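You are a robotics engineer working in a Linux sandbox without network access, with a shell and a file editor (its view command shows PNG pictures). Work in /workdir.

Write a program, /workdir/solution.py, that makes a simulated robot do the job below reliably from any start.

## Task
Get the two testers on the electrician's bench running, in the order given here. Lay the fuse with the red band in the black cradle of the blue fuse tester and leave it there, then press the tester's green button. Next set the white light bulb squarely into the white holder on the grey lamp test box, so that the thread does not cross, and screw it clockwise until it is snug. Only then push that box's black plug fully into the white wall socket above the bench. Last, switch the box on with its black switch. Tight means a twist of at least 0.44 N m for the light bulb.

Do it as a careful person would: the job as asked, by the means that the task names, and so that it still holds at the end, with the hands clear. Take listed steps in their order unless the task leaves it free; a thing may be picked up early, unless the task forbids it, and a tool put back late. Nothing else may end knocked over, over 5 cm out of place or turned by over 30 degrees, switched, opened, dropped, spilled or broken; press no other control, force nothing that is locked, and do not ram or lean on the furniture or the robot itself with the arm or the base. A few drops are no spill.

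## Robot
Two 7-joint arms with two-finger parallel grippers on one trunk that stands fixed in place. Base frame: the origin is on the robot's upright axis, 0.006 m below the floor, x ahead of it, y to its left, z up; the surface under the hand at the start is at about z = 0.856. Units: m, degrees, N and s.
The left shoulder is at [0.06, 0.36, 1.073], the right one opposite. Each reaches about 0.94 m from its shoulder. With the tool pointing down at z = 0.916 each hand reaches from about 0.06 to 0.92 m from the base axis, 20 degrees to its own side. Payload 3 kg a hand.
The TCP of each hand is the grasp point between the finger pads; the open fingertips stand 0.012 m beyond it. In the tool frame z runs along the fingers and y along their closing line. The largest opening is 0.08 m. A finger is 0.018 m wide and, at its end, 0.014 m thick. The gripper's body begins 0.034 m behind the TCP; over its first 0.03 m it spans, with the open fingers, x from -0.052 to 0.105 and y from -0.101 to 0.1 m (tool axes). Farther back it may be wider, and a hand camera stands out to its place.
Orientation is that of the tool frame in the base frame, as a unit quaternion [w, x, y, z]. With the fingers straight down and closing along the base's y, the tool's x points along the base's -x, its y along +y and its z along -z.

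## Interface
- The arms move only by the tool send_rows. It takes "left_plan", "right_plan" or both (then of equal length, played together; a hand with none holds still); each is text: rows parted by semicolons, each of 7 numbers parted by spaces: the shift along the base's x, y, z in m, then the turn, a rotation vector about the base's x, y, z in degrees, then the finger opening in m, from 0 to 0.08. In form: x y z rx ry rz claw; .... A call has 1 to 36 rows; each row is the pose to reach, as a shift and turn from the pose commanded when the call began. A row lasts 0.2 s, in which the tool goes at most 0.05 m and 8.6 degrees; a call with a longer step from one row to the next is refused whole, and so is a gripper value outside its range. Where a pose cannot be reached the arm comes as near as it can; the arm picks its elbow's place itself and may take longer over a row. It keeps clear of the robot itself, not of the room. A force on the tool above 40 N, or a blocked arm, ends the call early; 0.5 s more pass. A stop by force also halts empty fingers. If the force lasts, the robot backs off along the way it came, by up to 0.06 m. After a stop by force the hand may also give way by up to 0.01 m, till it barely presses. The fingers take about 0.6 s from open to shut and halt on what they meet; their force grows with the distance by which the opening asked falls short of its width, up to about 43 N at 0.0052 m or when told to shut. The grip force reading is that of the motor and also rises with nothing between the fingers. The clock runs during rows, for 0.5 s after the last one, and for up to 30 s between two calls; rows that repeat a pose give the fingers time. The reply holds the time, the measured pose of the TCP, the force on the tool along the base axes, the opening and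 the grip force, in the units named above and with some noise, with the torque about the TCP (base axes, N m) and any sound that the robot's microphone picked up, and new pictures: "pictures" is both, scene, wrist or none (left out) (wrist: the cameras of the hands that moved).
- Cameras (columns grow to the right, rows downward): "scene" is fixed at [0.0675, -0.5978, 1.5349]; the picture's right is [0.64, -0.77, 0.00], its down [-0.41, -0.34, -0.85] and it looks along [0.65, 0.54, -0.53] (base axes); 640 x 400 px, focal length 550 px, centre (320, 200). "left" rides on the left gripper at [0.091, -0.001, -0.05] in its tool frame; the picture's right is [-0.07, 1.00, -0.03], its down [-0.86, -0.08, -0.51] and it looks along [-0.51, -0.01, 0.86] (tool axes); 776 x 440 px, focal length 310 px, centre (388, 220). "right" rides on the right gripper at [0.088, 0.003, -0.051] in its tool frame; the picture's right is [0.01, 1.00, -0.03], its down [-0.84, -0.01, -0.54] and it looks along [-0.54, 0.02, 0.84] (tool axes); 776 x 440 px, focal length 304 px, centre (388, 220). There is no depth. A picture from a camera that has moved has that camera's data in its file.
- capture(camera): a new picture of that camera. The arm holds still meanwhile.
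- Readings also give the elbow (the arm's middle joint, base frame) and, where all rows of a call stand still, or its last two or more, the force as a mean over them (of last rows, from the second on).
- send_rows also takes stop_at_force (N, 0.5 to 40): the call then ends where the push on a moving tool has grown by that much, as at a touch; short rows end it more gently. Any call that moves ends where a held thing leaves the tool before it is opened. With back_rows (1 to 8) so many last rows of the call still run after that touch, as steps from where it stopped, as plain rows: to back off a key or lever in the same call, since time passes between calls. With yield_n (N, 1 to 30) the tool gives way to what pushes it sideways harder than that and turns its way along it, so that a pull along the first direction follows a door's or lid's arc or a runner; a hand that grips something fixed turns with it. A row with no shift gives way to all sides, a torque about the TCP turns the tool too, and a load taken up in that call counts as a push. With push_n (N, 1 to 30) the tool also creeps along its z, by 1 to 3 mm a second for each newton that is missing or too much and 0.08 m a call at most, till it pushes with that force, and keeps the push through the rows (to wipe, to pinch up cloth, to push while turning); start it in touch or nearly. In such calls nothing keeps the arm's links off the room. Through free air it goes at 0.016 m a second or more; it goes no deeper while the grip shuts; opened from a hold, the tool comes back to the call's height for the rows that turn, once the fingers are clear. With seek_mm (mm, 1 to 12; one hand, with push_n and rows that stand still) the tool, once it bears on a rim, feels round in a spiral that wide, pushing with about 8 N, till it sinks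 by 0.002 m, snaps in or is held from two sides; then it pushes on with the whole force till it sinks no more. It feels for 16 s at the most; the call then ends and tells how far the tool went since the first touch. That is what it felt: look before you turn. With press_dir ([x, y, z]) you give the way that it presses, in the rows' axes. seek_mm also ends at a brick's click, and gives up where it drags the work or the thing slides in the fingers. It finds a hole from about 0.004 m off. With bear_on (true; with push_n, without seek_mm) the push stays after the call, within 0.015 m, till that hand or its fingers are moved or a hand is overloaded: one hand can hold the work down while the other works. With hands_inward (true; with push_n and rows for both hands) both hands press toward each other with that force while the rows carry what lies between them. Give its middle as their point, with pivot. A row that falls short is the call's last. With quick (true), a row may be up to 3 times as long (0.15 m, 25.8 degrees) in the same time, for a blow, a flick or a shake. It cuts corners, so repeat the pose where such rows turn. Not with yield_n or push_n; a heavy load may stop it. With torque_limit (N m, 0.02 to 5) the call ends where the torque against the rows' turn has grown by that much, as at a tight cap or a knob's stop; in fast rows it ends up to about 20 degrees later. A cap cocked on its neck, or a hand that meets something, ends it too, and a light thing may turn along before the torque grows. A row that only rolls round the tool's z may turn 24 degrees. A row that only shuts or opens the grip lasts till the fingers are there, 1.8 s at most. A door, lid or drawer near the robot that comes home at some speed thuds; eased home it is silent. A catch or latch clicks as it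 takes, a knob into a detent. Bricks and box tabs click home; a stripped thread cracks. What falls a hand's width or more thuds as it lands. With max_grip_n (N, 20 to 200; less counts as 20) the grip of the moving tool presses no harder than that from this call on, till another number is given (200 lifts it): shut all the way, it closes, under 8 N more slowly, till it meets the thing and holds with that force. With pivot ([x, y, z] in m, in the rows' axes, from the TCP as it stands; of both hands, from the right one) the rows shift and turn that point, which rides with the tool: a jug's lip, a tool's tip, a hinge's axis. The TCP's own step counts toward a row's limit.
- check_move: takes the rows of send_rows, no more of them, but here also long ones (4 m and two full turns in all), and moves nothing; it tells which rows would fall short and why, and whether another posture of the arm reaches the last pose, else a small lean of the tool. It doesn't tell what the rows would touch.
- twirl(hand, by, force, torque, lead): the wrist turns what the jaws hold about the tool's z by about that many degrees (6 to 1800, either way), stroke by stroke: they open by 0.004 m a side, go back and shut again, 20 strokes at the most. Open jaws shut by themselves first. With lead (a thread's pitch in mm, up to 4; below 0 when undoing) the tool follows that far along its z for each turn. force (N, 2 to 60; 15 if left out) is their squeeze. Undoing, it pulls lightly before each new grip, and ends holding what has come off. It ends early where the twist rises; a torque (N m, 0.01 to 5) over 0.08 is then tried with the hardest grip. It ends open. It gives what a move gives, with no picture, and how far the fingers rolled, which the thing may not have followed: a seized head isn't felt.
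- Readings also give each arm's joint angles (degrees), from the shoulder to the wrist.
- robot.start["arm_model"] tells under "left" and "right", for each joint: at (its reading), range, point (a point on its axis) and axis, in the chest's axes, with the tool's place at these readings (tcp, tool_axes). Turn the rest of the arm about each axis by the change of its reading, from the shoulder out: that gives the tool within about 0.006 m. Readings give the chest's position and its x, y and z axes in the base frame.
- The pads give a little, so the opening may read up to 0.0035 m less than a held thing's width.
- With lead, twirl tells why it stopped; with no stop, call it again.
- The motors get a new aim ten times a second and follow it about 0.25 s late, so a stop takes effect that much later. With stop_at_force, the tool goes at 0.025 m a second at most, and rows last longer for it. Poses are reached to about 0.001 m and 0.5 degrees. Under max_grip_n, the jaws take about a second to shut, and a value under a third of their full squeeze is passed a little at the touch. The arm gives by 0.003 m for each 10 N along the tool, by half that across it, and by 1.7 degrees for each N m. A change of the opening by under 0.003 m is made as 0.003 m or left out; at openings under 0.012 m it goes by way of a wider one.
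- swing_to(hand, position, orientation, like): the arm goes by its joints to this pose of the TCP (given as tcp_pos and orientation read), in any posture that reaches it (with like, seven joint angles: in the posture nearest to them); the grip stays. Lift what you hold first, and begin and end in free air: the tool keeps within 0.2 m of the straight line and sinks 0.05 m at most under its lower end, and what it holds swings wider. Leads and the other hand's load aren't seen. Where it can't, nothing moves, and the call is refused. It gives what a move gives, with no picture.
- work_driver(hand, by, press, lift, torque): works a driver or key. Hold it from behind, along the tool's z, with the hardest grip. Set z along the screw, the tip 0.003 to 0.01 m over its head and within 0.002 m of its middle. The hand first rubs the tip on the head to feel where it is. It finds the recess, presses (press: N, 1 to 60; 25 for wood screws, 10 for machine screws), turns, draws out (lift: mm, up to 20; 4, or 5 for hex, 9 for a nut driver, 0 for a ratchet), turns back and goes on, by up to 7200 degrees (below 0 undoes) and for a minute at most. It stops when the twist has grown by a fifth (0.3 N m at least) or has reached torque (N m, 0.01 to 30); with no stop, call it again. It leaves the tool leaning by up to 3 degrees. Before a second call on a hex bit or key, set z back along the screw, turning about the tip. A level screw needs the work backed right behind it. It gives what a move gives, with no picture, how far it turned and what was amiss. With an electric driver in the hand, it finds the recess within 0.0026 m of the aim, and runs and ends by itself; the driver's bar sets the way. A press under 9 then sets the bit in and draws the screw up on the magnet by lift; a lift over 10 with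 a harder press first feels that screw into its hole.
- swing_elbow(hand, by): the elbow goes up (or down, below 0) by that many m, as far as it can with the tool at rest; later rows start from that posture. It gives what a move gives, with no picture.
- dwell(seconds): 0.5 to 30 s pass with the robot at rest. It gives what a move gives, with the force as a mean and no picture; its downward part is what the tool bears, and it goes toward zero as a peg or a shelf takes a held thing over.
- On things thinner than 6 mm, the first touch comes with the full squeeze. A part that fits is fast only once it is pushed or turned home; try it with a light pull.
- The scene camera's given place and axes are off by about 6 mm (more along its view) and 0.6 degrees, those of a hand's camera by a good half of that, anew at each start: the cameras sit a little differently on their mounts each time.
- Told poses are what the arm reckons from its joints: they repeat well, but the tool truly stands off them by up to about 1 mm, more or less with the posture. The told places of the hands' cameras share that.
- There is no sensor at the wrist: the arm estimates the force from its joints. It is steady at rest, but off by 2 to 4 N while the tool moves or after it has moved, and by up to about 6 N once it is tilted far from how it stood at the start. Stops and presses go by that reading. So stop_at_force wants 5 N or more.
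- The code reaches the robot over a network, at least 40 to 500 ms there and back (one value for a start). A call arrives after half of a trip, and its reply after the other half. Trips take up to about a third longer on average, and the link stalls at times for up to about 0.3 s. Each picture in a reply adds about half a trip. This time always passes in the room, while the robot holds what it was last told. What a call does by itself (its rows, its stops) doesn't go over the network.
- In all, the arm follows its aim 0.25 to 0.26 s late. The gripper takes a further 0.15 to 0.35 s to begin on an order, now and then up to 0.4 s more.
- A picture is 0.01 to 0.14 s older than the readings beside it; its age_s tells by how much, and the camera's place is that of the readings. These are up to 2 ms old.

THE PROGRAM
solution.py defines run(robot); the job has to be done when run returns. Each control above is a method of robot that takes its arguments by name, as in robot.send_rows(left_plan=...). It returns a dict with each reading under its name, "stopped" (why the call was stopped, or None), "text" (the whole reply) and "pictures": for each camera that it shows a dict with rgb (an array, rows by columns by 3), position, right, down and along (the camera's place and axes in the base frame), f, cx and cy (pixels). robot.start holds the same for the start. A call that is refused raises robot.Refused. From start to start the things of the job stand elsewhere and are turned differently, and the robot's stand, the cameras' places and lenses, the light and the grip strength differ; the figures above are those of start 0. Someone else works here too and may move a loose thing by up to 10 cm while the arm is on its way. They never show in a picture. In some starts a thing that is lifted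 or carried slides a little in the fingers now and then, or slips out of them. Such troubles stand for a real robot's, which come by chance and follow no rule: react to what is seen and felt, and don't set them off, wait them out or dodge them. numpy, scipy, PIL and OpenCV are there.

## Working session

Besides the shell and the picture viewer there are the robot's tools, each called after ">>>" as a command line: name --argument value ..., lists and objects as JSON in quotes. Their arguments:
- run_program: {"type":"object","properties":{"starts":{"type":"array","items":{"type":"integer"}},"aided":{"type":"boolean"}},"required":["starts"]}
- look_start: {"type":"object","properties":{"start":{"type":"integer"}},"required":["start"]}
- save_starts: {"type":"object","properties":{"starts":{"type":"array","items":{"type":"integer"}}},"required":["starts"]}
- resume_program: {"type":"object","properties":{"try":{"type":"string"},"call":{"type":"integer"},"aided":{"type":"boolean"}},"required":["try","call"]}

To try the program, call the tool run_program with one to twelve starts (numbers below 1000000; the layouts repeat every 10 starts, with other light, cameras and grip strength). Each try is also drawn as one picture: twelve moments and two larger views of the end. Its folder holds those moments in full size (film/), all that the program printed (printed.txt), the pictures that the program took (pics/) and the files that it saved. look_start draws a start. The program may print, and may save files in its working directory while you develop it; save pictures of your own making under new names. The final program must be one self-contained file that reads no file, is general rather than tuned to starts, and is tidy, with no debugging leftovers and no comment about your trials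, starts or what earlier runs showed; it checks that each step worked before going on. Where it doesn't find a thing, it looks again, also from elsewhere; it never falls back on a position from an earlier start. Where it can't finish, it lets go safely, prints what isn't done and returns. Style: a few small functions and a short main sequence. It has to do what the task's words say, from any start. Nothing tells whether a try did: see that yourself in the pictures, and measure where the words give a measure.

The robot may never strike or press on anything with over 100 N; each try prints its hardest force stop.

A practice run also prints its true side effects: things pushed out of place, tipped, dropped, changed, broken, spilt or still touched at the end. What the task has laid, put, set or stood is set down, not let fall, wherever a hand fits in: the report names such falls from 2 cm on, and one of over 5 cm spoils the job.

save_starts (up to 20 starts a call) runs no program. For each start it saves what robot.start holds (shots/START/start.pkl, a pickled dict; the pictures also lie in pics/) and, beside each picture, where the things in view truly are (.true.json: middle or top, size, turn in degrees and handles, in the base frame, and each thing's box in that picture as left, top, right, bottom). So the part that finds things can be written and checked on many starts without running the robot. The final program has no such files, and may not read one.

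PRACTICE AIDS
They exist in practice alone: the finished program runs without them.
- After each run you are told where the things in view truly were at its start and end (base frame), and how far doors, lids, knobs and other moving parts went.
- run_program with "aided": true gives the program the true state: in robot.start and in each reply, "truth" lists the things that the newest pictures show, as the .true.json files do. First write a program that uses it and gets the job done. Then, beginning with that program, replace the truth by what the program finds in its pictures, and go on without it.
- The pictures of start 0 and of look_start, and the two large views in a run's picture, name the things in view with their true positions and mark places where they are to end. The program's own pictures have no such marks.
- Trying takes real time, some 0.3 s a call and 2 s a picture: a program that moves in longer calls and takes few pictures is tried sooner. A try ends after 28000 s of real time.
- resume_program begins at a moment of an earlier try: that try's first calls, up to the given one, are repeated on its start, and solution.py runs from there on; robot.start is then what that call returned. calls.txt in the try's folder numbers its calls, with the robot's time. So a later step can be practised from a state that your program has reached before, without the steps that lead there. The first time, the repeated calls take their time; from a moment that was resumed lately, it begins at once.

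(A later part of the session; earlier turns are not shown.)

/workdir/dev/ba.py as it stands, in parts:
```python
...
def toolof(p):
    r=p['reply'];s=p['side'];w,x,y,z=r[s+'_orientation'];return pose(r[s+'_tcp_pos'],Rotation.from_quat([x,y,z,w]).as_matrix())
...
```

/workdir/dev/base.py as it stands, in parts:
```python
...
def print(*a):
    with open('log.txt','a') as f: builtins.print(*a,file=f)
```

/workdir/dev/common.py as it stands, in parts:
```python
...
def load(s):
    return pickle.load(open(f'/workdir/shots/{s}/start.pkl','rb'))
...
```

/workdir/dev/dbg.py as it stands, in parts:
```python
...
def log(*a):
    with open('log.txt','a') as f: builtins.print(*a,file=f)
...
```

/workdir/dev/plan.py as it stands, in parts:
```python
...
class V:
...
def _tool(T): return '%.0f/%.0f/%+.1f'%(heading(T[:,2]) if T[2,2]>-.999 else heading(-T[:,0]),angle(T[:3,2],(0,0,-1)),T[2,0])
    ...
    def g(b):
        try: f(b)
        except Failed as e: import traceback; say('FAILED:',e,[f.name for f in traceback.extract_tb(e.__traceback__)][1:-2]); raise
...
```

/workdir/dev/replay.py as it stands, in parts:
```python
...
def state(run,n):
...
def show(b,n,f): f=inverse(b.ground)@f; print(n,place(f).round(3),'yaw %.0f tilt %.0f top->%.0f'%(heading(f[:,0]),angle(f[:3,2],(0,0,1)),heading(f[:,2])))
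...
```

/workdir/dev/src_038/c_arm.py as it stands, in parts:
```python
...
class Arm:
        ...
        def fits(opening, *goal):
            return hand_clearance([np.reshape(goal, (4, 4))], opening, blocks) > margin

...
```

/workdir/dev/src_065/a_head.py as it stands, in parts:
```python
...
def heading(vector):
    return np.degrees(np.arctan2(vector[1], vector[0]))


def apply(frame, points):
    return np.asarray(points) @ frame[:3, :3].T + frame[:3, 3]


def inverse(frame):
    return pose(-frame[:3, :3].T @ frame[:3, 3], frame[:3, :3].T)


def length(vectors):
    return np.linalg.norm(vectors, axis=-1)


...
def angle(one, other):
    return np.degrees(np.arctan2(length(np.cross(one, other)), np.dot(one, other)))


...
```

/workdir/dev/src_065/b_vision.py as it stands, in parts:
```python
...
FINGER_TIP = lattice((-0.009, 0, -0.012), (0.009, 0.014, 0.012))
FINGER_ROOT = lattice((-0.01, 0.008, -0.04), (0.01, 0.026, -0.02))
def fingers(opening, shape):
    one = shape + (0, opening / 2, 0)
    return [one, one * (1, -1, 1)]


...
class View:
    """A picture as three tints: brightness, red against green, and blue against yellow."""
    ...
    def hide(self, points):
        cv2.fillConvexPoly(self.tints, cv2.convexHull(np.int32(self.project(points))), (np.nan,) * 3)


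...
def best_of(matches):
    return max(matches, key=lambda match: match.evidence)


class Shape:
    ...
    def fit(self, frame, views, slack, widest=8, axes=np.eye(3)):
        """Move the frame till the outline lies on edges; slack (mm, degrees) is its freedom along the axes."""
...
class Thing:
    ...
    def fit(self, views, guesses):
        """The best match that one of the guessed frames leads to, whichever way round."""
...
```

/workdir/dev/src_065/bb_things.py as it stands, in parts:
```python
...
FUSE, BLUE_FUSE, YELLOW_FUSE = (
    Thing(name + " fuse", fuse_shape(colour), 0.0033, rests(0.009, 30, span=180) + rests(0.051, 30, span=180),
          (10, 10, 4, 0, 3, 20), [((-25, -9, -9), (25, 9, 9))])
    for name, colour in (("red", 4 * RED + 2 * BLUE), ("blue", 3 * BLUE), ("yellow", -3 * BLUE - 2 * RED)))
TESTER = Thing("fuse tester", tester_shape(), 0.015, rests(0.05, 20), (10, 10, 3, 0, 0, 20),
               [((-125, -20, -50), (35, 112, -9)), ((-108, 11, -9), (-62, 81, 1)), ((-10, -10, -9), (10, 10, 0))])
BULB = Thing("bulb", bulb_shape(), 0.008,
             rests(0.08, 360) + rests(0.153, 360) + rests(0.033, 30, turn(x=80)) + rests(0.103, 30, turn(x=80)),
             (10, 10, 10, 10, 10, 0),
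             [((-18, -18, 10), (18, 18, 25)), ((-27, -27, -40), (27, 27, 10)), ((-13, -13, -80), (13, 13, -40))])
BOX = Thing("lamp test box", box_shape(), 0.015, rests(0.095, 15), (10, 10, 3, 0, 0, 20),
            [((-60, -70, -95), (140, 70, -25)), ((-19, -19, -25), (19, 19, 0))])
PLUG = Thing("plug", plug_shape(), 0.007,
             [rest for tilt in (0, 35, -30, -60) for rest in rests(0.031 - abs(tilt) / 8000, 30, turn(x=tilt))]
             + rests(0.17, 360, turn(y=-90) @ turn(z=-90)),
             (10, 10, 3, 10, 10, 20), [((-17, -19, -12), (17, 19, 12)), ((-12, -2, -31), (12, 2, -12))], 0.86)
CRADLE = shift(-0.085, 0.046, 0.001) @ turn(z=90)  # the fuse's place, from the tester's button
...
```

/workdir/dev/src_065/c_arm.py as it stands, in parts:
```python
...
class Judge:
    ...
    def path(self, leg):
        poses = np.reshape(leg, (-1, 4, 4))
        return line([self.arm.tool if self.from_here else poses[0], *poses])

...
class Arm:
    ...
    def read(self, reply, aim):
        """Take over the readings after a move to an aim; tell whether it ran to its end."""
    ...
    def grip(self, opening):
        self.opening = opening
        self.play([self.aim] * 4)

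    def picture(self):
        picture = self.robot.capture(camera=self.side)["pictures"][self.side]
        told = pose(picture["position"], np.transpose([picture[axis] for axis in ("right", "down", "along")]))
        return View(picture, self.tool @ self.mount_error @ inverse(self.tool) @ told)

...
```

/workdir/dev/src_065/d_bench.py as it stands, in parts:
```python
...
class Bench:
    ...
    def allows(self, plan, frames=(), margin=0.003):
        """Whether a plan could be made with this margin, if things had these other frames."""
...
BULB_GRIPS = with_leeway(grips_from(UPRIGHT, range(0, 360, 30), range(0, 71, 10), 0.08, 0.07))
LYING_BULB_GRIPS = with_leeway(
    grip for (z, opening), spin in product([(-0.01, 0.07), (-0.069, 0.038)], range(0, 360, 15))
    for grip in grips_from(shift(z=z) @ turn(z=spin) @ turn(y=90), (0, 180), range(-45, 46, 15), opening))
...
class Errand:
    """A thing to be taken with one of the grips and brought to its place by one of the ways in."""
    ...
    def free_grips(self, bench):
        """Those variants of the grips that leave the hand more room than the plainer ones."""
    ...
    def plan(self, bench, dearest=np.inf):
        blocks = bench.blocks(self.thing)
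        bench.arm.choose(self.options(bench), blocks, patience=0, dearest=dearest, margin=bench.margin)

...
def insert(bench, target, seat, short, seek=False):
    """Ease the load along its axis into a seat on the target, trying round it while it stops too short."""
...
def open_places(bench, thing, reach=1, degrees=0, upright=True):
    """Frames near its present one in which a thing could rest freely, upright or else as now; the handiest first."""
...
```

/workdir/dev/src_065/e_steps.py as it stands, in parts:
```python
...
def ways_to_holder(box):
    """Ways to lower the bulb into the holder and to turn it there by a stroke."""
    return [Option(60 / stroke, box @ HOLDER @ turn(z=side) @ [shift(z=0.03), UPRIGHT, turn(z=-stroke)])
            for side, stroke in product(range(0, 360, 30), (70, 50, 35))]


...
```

View /tmp/m.png

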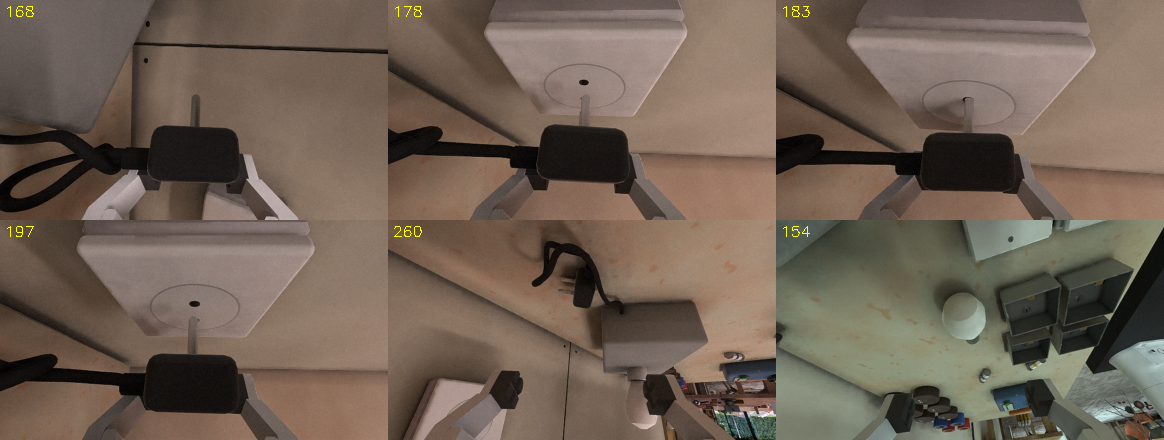

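```bash
cd /workdir && cat > /tmp/q.py <<'E'
import sys; sys.path.insert(0,'/workdir/dev')
from replay import *
b,F=state('066_start128',29); b.frames[FUSE]=b.frames[TESTER]@CRADLE
for t,f in b.frames.items(): show(b,t.name,f)
e=Errand(BULB,BULB_GRIPS,ways_to_holder(b.frames[BOX])); print(b.allows(e.plan),[plan._tool(g.poses[1]) for g in e.free_grips(b)])
P=open_places(b,BULB,.3,180,False); print(len(P)); W=[p for p in P[:300] if b.allows(e.plan_plainly,{BULB:p},.008)][:12]; print(len(W))
for w in W[:12:3]: show(b,'end',w)
print(len(list(Errand(BULB,LYING_BULB_GRIPS,[]).free_grips(b))))
E
python3 /tmp/q.py
```

```text
wall socket [0.   0.   0.17] yaw -0 tilt 0 top->0
lamp test box [-0.172  0.039  0.095] yaw 10 tilt 0 top->0
bulb [-0.317  0.224  0.033] yaw 90 tilt 75 top->-93
plug [-0.032  0.181  0.031] yaw 113 tilt 3 top->41
fuse tester [-0.347  0.598  0.05 ] yaw 3 tilt 0 top->0
red fuse [-0.434  0.64   0.051] yaw 93 tilt 0 top->0
False []
1833
12
end [-0.217  0.271  0.033] yaw 90 tilt 75 top->-93
end [-0.217  0.271  0.033] yaw 75 tilt 75 top->-108
end [-0.244  0.271  0.033] yaw 90 tilt 75 top->-93
end [-0.217  0.271  0.033] yaw 60 tilt 75 top->-123
0
```

```bash
cd /workdir && python3 - <<'E'
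import pickle
s=pickle.load(open('shots/0/start.pkl','rb')); print(s['arm_model']['right']['range'])
E
cat > dev/t_push.py <<'E'
"""in-hand fits right after a seek, for several slacks: errors of yaw/tilt and depth"""
import sys; sys.path.insert(0,'/workdir/dev')
from cases import *
import re
SL=[(1.2,.7,1.2,.7,.9,.7),(.5,.5,.5,.7,3,.7),(.3,.3,.3,.5,6,.5),(.2,.3,.2,.5,6,.5)]; R=[]
for d in sorted(glob.glob('/workdir/runs/0[56][0-9]*')):
    if not os.path.exists(d+'/fits.pkl') or d.split('/')[-1]<'059': continue
    ks=re.findall(r'seek_mm.*\n.*picture.*\n#(\d+) .* held plug',open(d+'/log.txt').read())
    if not ks: continue
    F=pickle.load(open(d+'/fits.pkl','rb')); L=pickle.load(open(d+'/log.pkl','rb')); k=int(ks[0]); j=max(i for i in range(k) if F[i][0]=='held')
    (n,cam),=F[k][3]; p=L[n]; grip=inverse(F[j][2])@toolof(L[F[j][3][0][0]]); T=toolof(p); v=View(p,cam); w=p['reply']['right_gripper_width']; t=p['truth']['lamp test box plug']
    for f in fingers(w-.001,1.1*np.vstack([FINGER_TIP,FINGER_ROOT])): v.hide(apply(T,f))
    row=[]
    for sl in SL:
        m=best_of(PLUG.shape.fit(T@inverse(grip),[v],sl,n,grip[:3,:3]) for n in(8,20)); f=m.frame
        row.append((m.support,heading(f[:,0])-t['yaw'],angle(f[:3,2],(0,0,1))-t['tilt'],1000*length(apply(f,(0,0,-.0095))-t['centre'])))
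    R.append(row); a=np.array(row)
    if np.abs(a[:,1:3]).max()>2.5: print(d.split('/')[-1],w,*['| %.2f %4.1f %4.1f %.1f'%r for r in row])
print(len(R),np.sqrt((np.array(R)**2).mean(0)).round(2).tolist())
E
python3 dev/t_push.py
```

```text
[[-164.0, 164.0], [-99.0, 99.0], [-164.0, 164.0], [6.0, 174.0], [-164.0, 164.0], [-33.0, 179.0], [-209.0, 119.0]]
059_start4 0.036 | 0.61 -0.5 -3.9 1.1 | 0.61 -0.5 -3.7 1.1 | 0.60 -0.6 -4.1 1.2 | 0.57 -0.6 -4.6 1.2
059_start7 0.0405 | 0.45  3.6  0.1 1.2 | 0.48  3.0  0.2 1.3 | 0.44  3.1  0.6 1.7 | 0.43  3.2  0.6 1.6
060_start100 0.036 | 0.42  0.2  6.9 7.7 | 0.38  0.2  4.9 7.7 | 0.45  0.1  7.3 8.3 | 0.43  0.0  7.6 8.3
060_start103 0.0354 | 0.53 -0.5 -1.3 1.5 | 0.41 -0.6 -2.9 1.9 | 0.37 -0.6 -5.0 2.3 | 0.38 -0.6 -6.3 2.6
060_start106 0.0378 | 0.28 -4.2  1.2 2.5 | 0.30 -4.2  0.9 2.6 | 0.27 -4.7  1.7 2.6 | 0.27 -4.7  1.5 2.6
060_start108 0.0371 | 0.49 -2.4 -2.5 1.1 | 0.48 -2.4 -2.5 1.2 | 0.48 -2.4 -2.4 1.1 | 0.47 -2.4 -2.1 1.1
060_start27 0.0397 | 0.55  7.2  0.9 2.1 | 0.44  9.5  0.6 3.1 | 0.35 12.7  0.3 3.8 | 0.33 13.6  0.2 3.9
061_start102 0.04 | 0.56  0.6 -0.1 0.9 | 0.57  2.4 -0.1 1.2 | 0.57  2.7 -0.1 1.3 | 0.57  2.5 -0.2 1.3
061_start108 0.0381 | 0.56 -2.1 -2.2 0.6 | 0.54 -2.1 -2.2 0.9 | 0.52 -2.1 -2.7 1.0 | 0.51 -2.2 -3.2 1.2
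064_start111 0.0362 | 0.62 -2.5 -0.3 1.4 | 0.62 -2.5 -0.2 1.4 | 0.60 -2.5 -0.8 1.5 | 0.60 -2.5 -1.2 1.5
064_start117 0.0396 | 0.46 -0.8  0.9 2.6 | 0.46  1.4  0.5 2.2 | 0.45  1.9  0.6 2.1 | 0.41  2.6  0.6 2.0
065_start117 0.0398 | 0.33 -3.5  2.4 2.9 | 0.36  2.3  1.6 1.8 | 0.38  3.2  1.5 1.7 | 0.36  2.9  1.6 1.8
066_start116 0.0395 | 0.25 -44.3  3.3 8.2 | 0.23 -45.0  3.2 8.3 | 0.20 -53.2  3.7 8.2 | 0.19 -54.4  3.7 8.5
066_start120 0.036 | 0.46 -0.0  0.6 1.3 | 0.43 -0.0  2.2 1.1 | 0.42 -0.1  3.1 1.0 | 0.41 -0.1  3.2 1.0
066_start121 0.037 | 0.65  4.6 -3.4 0.6 | 0.65  4.6 -3.9 0.6 | 0.62  4.7 -3.9 0.5 | 0.62  4.7 -3.9 0.5
066_start123 0.0361 | 0.46  1.6  4.4 3.5 | 0.43  1.6  5.0 3.5 | 0.38  1.8  4.6 3.5 | 0.35  1.9  5.0 3.5
066_start127 0.0402 | 0.44 -7.3  1.5 2.7 | 0.46  4.2  1.6 2.0 | 0.43  9.1  0.8 2.5 | 0.41  9.0  0.8 2.6
36 [[0.5, 7.76, 1.98, 2.53], [0.5, 7.87, 1.91, 2.52], [0.48, 9.41, 2.27, 2.61], [0.47, 9.63, 2.45, 2.65]]
```

```bash
cd /workdir; wc -l dev/src/*; cat dev/src/a_head.py dev/src/bb_things.py
```

```text
  113 dev/src/a_head.py
  197 dev/src/b_vision.py
   98 dev/src/bb_things.py
  331 dev/src/c_arm.py
  458 dev/src/d_bench.py
  243 dev/src/e_steps.py
 1440 total
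"""Test a fuse, then fit a bulb into the lamp test box, plug the box in and switch it on.

Poses are 4 x 4 matrices in the base frame. Things are found by fitting their outlines
to the hand cameras' pictures; moves are chosen against a simple model of the room.
"""
from collections import defaultdict, namedtuple
from contextlib import suppress
from copy import copy
from dataclasses import dataclass, replace
from functools import cache, partial, reduce
from itertools import cycle, islice, product
from operator import itemgetter, mul

import cv2
import numpy as np
from scipy.spatial import ConvexHull
from scipy.spatial.transform import Rotation


class Failed(Exception):
    """An attempt at a step did not work."""


class Blocked(Failed):
    """No clear way was found for a move."""


# ---------------------------------------------------------------- geometry

def pose(place=(0, 0, 0), axes=np.eye(3)):
    matrix = np.eye(4)
    matrix[:3, :3], matrix[:3, 3] = axes, place
    return matrix


def shift(x=0.0, y=0.0, z=0.0):
    return pose((x, y, z))


def turn(x=0.0, y=0.0, z=0.0):
    """A turn by a rotation vector in degrees."""
    return pose(axes=cv2.Rodrigues(np.radians([x, y, z]))[0])


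def lean(heading, pitch=0.0, roll=0.0):
    """The tool pointing down, its fingers raised by pitch toward the heading."""
    return turn(z=heading) @ turn(y=180 - pitch) @ turn(z=roll)


def place(frame):
    return frame[..., :3, 3]


def heading(vector):
    return np.degrees(np.arctan2(vector[1], vector[0]))


def apply(frame, points):
    return np.asarray(points) @ frame[:3, :3].T + frame[:3, 3]


def inverse(frame):
    return pose(-frame[:3, :3].T @ frame[:3, 3], frame[:3, :3].T)


def length(vectors):
    return np.linalg.norm(vectors, axis=-1)


def unit(vectors):
    return vectors / length(vectors)[:, None]


def angle(one, other):
    return np.degrees(np.arctan2(length(np.cross(one, other)), np.dot(one, other)))


def difference(start, end):
    """The shift and the rotation vector (degrees) that lead from start to end."""
    return place(end - start), np.degrees(cv2.Rodrigues(end[:3, :3] @ start[:3, :3].T)[0][:, 0])


def line(poses, step=0.03, degrees=8.0):
    """Closely spaced poses along straight lines through the given ones, the first left out."""
    path = []
    for start, end in zip(poses, poses[1:]):
        move, spin = difference(start, end)
        count = int(max(length(move) / step, length(spin) / degrees)) + 1
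        path += [pose(place(start) + part * move, (turn(*part * spin) @ start)[:3, :3])
                 for part in np.arange(1, count + 1) / count]
    return path


def lattice(low, high, spacing=1.0):
    """Points that fill a block, its corners among them."""
    axes = [np.linspace(a, b, int(np.ceil((b - a) / spacing)) + 1) for a, b in zip(low, high)]
    return np.stack(np.meshgrid(*axes), -1).reshape(-1, 3)


def lathe(profile, sides=24):
    """Points on a body of revolution about z, from (radius, height) pairs."""
    angles = (np.arange(sides) + 0.5) * 2 * np.pi / sides
    return np.array([(r * np.cos(a), r * np.sin(a), z) for r, z in profile for a in angles])


def rounded(low, high, radius):
    """Points on the corners of a block with rounded edges."""
    middle, half = np.add(low, high) / 2, np.subtract(high, low) / 2
    octant = lattice((0, 0, 0), (1, 1, 1), 2)[1:]
    corner = half - radius + radius * octant / length(octant)[:, None]
    return np.vstack([middle + signs * corner for signs in product((-1, 1), repeat=3)])


# ---------------------------------------------------------------- the things (sizes in mm)

MM = 0.001
UPRIGHT = np.eye(4)


def rod(radius, start, end, frame=UPRIGHT, sides=24):
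    return MM * apply(frame, lathe([(radius, start), (radius, end)], sides))


def slab(low, high):
    return lattice(MM * np.array(low), MM * np.array(high))


def pads_shape():
    profile = ((-8, -5.4), (10.2, -5.4), (10.2, 9), (0, 12), (-8, 11.5))
    pads = fingers(0.08, MM * np.array([(x, y, z) for y in (0, 8.4) for x, z in profile]))
    return Shape(pads[0], *(part(pad, -8 * LIGHT) for pad in pads))


def fuse_shape(colour):
    def side(normal):
        return abs(normal[0]) < 0.5

    band, white, core = (rod(radius, -end, end, turn(y=90), 8) for radius, end in ((9.4, 3.2), (9.1, 14.9), (9, 23)))
    whole = MM * apply(turn(y=90), lathe([(7.8, -25), (9.3, -23), (9.3, 23), (7.8, 25)], 8))
    return Shape(core, part(band, colour, 0.001, side), part(white, 8 * LIGHT, 0.003, side),
                 part(whole, 25 * BLUE, 0.003))


def tester_shape():
    case = MM * rounded((-124, -19, -50), (33, 111, -9), 8)
    brass = (slab((-101.5, y, -5.5), (-68.5, y + 17.7, -5.3)) for y in (17.15, 57.15))
    return Shape(case, part(case, 4 * BLUE, 0.005), part(rod(9, -6, -1, shift(-1.5)), -5 * RED - 2 * BLUE),
                 part(slab((-15, 24, -8), (15, 94.4, -7.8)), 4 * LIGHT),
                 *(part(contact, 3 * LIGHT - 3 * BLUE) for contact in brass))


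def bulb_shape():
    glass = MM * lathe([(14, -55.5), (29.5, -19.9), (30.2, -0.9), (21.5, 18.2), (9.5, 25)])
    return Shape(glass, part(glass, 6 * LIGHT + 12 * BLUE), part(rod(13, -79.5, -55.5), -10 * LIGHT))


def box_shape():
    case = MM * rounded((-60, -70, -95), (140, 70, -25), 6.5)
    return Shape(case, part(case, 30 * BLUE, 0.006), part(rod(20, -25, 0), 10 * LIGHT),
                 part(rod(15.1, -0.2, 0), -6 * LIGHT), part(slab((79.4, -71, -75), (100.6, -70, -45)), -10 * LIGHT))


def plug_shape():
    body, outlet = MM * rounded((-18, -20, -12), (18, 20, 12), 6.4), shift(z=1.8) @ turn(x=90)
    pins = (MM * apply(shift(x), lathe([(2.35, -12), (2.35, -29), (1, -31)])) for x in (-9.5, 9.5))
    return Shape(body, part(body, -8 * LIGHT), part(rod(5.25, 20, 34.3, outlet), -8 * LIGHT, 0.001),
                 part(rod(3, 34.3, 42, outlet), -8 * LIGHT, bare=lambda normal: abs(normal[1]) < 0.5),
                 *(part(pin, 8 * LIGHT + 12 * BLUE, bare=lambda normal: normal[2] < 0.5, shiny=True) for pin in pins),
                 plain=True)


def socket_shape():
    plate = slab((0, -41.5, -41.5), (6.9, 41.5, 41.5))
    holes = (rod(2.75, 0, 0.3, shift(y=y, z=-0.4) @ turn(y=90)) for y in (-9.5, 9.5))
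    return Shape(plate, part(plate, 8 * LIGHT, 0.004), part(rod(24.1, 0, 0.3, turn(y=90)), 8 * LIGHT, 0.006),
                 *(part(hole, -5 * LIGHT, 0.0006) for hole in holes))


def rests(height, step, tilt=UPRIGHT, span=360):
    return [(height, turn(z=yaw) @ tilt) for yaw in range(0, span, step)]


PADS = pads_shape()
SOCKET = Thing("wall socket", socket_shape(), 0.015, [(0.17, turn(z=yaw)) for yaw in (-10, 0, 10)],
               (30, 30, 15, 0, 0, 10), [((0, -42, -42), (42, 42, 42))])
FUSE, BLUE_FUSE, YELLOW_FUSE = (
    Thing(name + " fuse", fuse_shape(colour), 0.0033, rests(0.009, 30, span=180) + rests(0.051, 30, span=180),
          (10, 10, 4, 0, 3, 20), [((-25, -9, -9), (25, 9, 9))])
    for name, colour in (("red", 4 * RED + 2 * BLUE), ("blue", 3 * BLUE), ("yellow", -3 * BLUE - 2 * RED)))
TESTER = Thing("fuse tester", tester_shape(), 0.015, rests(0.05, 20), (10, 10, 3, 0, 0, 20),
               [((-125, -20, -50), (35, 112, -9)), ((-108, 11, -9), (-62, 81, 1)), ((-10, -10, -9), (10, 10, 0))])
BULB = Thing("bulb", bulb_shape(), 0.008,
             rests(0.08, 360) + rests(0.153, 360) + rests(0.033, 30, turn(x=80)) + rests(0.103, 30, turn(x=80)),
             (10, 10, 10, 10, 10, 0),
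             [((-18, -18, 10), (18, 18, 25)), ((-27, -27, -40), (27, 27, 10)), ((-13, -13, -80), (13, 13, -40))])
BOX = Thing("lamp test box", box_shape(), 0.015, rests(0.095, 15), (10, 10, 3, 0, 0, 20),
            [((-60, -70, -95), (140, 70, -25)), ((-19, -19, -25), (19, 19, 0))])
PLUG = Thing("plug", plug_shape(), 0.007,
             [rest for tilt in (0, 35, -30, -60) for rest in rests(0.031 - abs(tilt) / 8000, 30, turn(x=tilt))]
             + rests(0.17, 360, turn(y=-90) @ turn(z=-90)),
             (10, 10, 3, 10, 10, 20), [((-17, -19, -12), (17, 19, 12)), ((-12, -2, -31), (12, 2, -12))], 0.86)

CRADLE = shift(-0.085, 0.046, 0.001) @ turn(z=90)  # the fuse's place, from the tester's button
HOLDER = shift(z=0.06)  # the bulb's place before it is turned, from the holder's mouth
SWITCH = shift(0.09, -0.07, -0.06)  # the lever's pivot, from the holder's mouth
CORD = (0.16, 0, -0.07)  # where the cord leaves the box, from the holder's mouth
SLEEVE = (0, -0.05, 0)  # where the cord leaves the plug
CORD_LENGTH = 0.255  # as far as the cord surely reaches between its stiff ends
PLUGGED = shift(-0.012) @ turn(y=-90) @ turn(z=-90)  # the plug's place with its cord down, from the socket
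```

```bash
cd /workdir; cat dev/src/e_steps.py
```

```text
# ---------------------------------------------------------------- the steps

SNUG = 0.68  # N m: the twist that is asked for, and the noise of its reading on top


def find_the_bench(bench):
    """Draw both hands back, check their cameras and find the wall socket, from which the room is laid out."""
    def lookout(arm, y):
        return shift(y=y) @ rest_pose(arm) @ turn(*arm.random.uniform(-1, 1, 3) * (0, 5, 12))

    views = []
    for arm in (bench.idle, bench.arm):
        arm.move(lookout(arm, 0))
        arm.calibrate()
    for y in (-0.12, 0.05, 0.22):
        bench.arm.move(lookout(bench.arm, y))
        views.append(bench.arm.look())
    match = SOCKET.fit(views, SOCKET.guesses(views, shift(z=0.856), (0.6, -1), (1.2, 0.2)))
    if not match:
        raise Failed("the wall socket is nowhere to be seen")
    bench.frames[SOCKET], bench.ground = match.frame, raised(match.frame, -0.17)
    bench.notice([BOX, BULB, PLUG], views, place(bench.ground), 0.6)
    bench.survey(BOX, BULB, PLUG)
    bench.ground = raised(bench.locate(SOCKET, 35, 3), -0.17)


def ways_to_cradle(tester):
    return [Option(0, [raised(tester @ CRADLE @ turn(z=end), up) for up in (0.03, 0.009)]) for end in (0, 180)]


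def lay_the_fuse(bench):
    def in_cradle():
        fuse = inverse(bench.frames[TESTER] @ CRADLE) @ bench.locate(FUSE, beside=(BLUE_FUSE, YELLOW_FUSE))
        return np.all(np.abs(place(fuse)) < (0.007, 0.011, 0.0045)) and abs(fuse[2, 0]) < 0.12

    arm, errand = bench.use("left"), Errand(FUSE, FUSE_GRIPS, ways_to_cradle(bench.locate(TESTER)))
    if in_cradle():
        return
    make_way(bench, errand, BULB, BULB_GRIPS, lambda: open_places(bench, BULB))
    insert(bench, TESTER, raised(errand.fetch(bench)[-1], -0.009), 0.012)
    arm.move(raised(arm.aim, 0.001))
    let_go(bench)
    if not in_cradle():
        raise Failed("the fuse does not lie in the cradle")


def press_the_button(bench):
    if not press(bench, TESTER, UPRIGHT, [0], (10, 20, 32), "click"):
        raise Failed("the button does not click")


def ways_to_holder(box):
    """Ways to lower the bulb into the holder and to turn it there by a stroke."""
    return [Option(60 / stroke, box @ HOLDER @ turn(z=side) @ [shift(z=0.03), UPRIGHT, turn(z=-stroke)])
            for side, stroke in product(range(0, 360, 30), (70, 50, 35))]


def reach_for_the_bulb(bench, ways):
    """Bring the open hand before the seated bulb; return the poses that take it through the last leg of a way."""
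    options = [Option(way.cost + grip.cost, [*way.poses[-2] @ grip.poses, way.poses[-1] @ grip.hold])
               for way, (grip,) in product(ways, BULB_GRIPS)]
    return bench.begin(options, BULB).poses[1:]


def twist(arm, start, end, press):
    """Grip the bulb, press it down and turn it toward a pose till it resists; return by how many degrees."""
    arm.move(start)
    arm.grip(0)
    arm.move(raised(start, -press))
    arm.play(line([arm.aim, raised(end, -press - 0.001)], degrees=2), torque_limit=SNUG)
    turned = length(difference(start, arm.tool)[1])
    arm.grip(0.074)
    return turned


def screw(bench, start, end):
    """Turn the bulb in strokes till it resists from the start of one. Pressing keeps the box from turning along."""
    for _ in range(20):
        turned = twist(bench.arm, start, end, 0.008 if bench.screwed else 0.001)
        bench.screwed += turned
        if turned < 7:
            break
    else:
        raise Failed("the bulb does not get snug")
    if bench.screwed < 140:
        while bench.screwed > -30:
            bench.screwed -= max(10, twist(bench.arm, end, start, -0.001))
        bench.screwed = 0
        raise Failed("the bulb's thread was crossed")


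def fit_the_bulb(bench):
    arm, ways = bench.use("right"), ways_to_holder(bench.locate(BOX))
    bulb = bench.locate(BULB, 15)
    if bulb[2, 2] > 0.95:
        bench.frames[BULB] = pose(place(bulb))
    if bench.screwed:
        start, end = reach_for_the_bulb(bench, ways[:3])
    else:
        errand = Errand(BULB, BULB_GRIPS, ways)
        make_way(bench, errand, BULB, LYING_BULB_GRIPS, lambda: open_places(bench, BULB, 0.3, 180, upright=False))
        _, seat, turned = errand.fetch(bench)
        insert(bench, BOX, seat, 0.006)
        bulb = bench.frames[BULB] = pose(place(arm.aim @ inverse(arm.load[1])))
        arm.load, start, end = None, arm.aim, bulb @ inverse(seat) @ turned @ inverse(bulb) @ arm.aim
    screw(bench, start, end)
    withdraw(bench, BULB)


def plug_places(bench):
    """Where the plug could stand, leaning as now or upright; first where its springy cord changes least."""
    def change(end):
        bend = length(apply((inverse(end) - inverse(plug)) @ bench.frames[BOX], CORD))
        return bend + length(place(end - plug)) / 3 + angle(end[2, :3], plug[2, :3]) / 1000

    plug, home = bench.frames[PLUG], bench.frames[SOCKET] @ PLUGGED
    ends = open_places(bench, PLUG, 0.14, 90) + open_places(bench, PLUG, 0.14, 90, upright=False)
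    return sorted((end for end in ends if bench.cord_strain(end, (plug, home)) < 0), key=change)


def fetch_the_plug(bench):
    """Bring the plug before the socket, by way of a handier place if need be."""
    errand = Errand(PLUG, SIDE_GRIPS, [Option(0, bench.frames[SOCKET] @ PLUGGED @ [shift(z=0.028), shift(z=0.005)])])
    for give in (0, 0.012, -0.012):  # the box slides at a touch, so the hand may pass this much closer to the bulb
        bulb = pose(give * bench.ground[:3, 1]) @ bench.frames[BOX] @ HOLDER
        if bench.allows(errand.plan, {BULB: bulb}):
            bench.frames[BULB] = bulb
            break
    away, leans = bearing(bench, bench.frames[PLUG]), bench.frames[PLUG][2, 2] < 0.99
    corner, side = (40, 0) if away < 0 else (-40, 180)  # these are clear of a cord that comes past the plug
    if abs(away) > 63 and (leans or bench.missed[PLUG] or not bench.allows(errand.plan)):
        errand.grips = SIDE_GRIPS + corner_grips(corner, -8) + end_grips(side, -8)
    elif not bench.allows(errand.plan):
        errand.grips = SIDE_GRIPS + end_grips(0, 1) + end_grips(180, 1)
    grips = SIDE_GRIPS + corner_grips(corner, 2.5) + end_grips(side, 3.5) + corner_grips(-corner, 7)
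    make_way(bench, errand, PLUG, grips, lambda: plug_places(bench))
    errand.fetch(bench, shed_the_cord)


def rock_home(arm):
    """Rock the plug on its pins under a firm push, wider each time, till it snaps in."""
    for degrees in (2.5, 4):
        if "snap" not in arm.sounds:
            pins = arm.aim @ inverse(arm.load[1]) @ shift(z=-0.02)
            tilts = [*lathe([(degrees, 0)] * 2, 12), (0, 0, 0)]
            arm.push([pins @ turn(*tilt) @ inverse(pins) @ arm.aim for tilt in tilts], -pins[:3, 2], 30)


def plug_in(bench):
    def proud():
        """By how much the plug stands out of the socket."""
        plug = inverse(bench.frames[SOCKET] @ PLUGGED) @ bench.locate(PLUG, 25, 3)
        return plug[2, 3] if length(place(plug)) < 0.02 else np.inf

    if proud() == np.inf:
        fetch_the_plug(bench)
        bench.arm.sounds = ""
        insert(bench, SOCKET, bench.frames[SOCKET] @ PLUGGED, 0.015, seek=True)
        rock_home(bench.arm)
        let_go(bench)
    if "snap" not in bench.arm.sounds or proud() > 0.003:
        if proud() < np.inf:
            press(bench, PLUG, shift(z=0.012), (-44, -32, -20, 20, 32, 44), [38], "snap")
        if proud() > 0.003:
            raise Failed("the plug is not fully in")


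def ways_to_switch(box):
    """Ways to pinch the lever and raise it by turning the hand about its pivot."""
    ways = []
    for pitch, roll, twist in product(range(15, 56, 5), (0, 180), (0, -15, 15)):
        pinch = turn(x=25) @ shift(y=-0.025) @ turn(y=twist) @ turn(x=-25) @ lean(90, pitch, roll)
        poses = [pinch @ shift(z=-0.05), *(turn(x=-up) @ pinch for up in range(0, 37, 9))]
        poses.append(shift(y=-0.04, z=0.01) @ poses[-1])
        ways.append(Option(abs(pitch - 40) / 40 + abs(twist) / 10, box @ SWITCH @ poses, 0.03))
    return ways


def plan_switching(bench):
    bench.arm.choose(ways_to_switch(bench.frames[BOX]), bench.blocks(), margin=bench.margin, patience=0)


def ways_to_slide(bench):
    """Small moves of the bulb, and of the box with it, that free the switch; clockwise, so that it stays tight."""
    box, blocks = bench.frames[BOX], bench.blocks(BOX, BULB, "bench")
    for move, spin in product(lathe([(0.02, 0), (0.033, 0)], 10), (5, 14, 25)):
        end = box @ shift(0.04) @ pose(move) @ turn(z=-spin) @ shift(-0.04)
        if (clearance(swept(BOX.surface(), [end]), blocks) > 0.008 and cord_span(end, bench.frames[PLUG]) < CORD_LENGTH
                and bench.allows(plan_switching, {BOX: end, BULB: end @ HOLDER}, 0.008)):
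            yield Option(100 * length(move) + spin / 10, [box @ HOLDER, end @ HOLDER])


def slide_the_box(bench):
    start, end = reach_for_the_bulb(bench, ways_to_slide(bench))
    bench.arm.move(start)
    bench.arm.grip(0)
    bench.arm.feel(end, 15)
    withdraw(bench, BULB)
    bench.frames[BULB] = bench.locate(BOX, 20) @ HOLDER


def switch_on(bench):
    def lit():
        bulb = place(bench.frames[BOX] @ HOLDER)
        return any(view.glows(bulb) for view in bench.look_at(bulb, 0.25, 20, 2, BULB))

    if lit():
        return
    bench.locate(BOX, 20)
    if not bench.allows(plan_switching):
        slide_the_box(bench)
    way = bench.begin(ways_to_switch(bench.frames[BOX]))
    bench.arm.feel(way.poses[1], 8)
    bench.arm.grip(0)
    bench.arm.move(*way.poses[2:-1], step=0.003, degrees=4)
    bench.arm.grip(way.opening)
    bench.arm.move(way.poses[-1], step=0.01)
    if not lit():
        raise Failed("the bulb does not light")


def persist(step, bench, attempts=8):
    """Try a step till it works; return what went wrong last if it never does."""
    for _ in range(attempts):
        try:
            recover(bench)
            return step(bench)
        except bench.mishaps as error:
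            trouble = error
    return trouble


STEPS = [find_the_bench, lay_the_fuse, press_the_button, fit_the_bulb, plug_in, switch_on]


def run(robot):
    bench = Bench(robot)
    for number, step in enumerate(STEPS):
        trouble = persist(step, bench)
        if trouble:
            print(f"Not done, as {trouble}:", ", ".join(left.__name__.replace("_", " ") for left in STEPS[number:]))
            break
    persist(Bench.park, bench)
```

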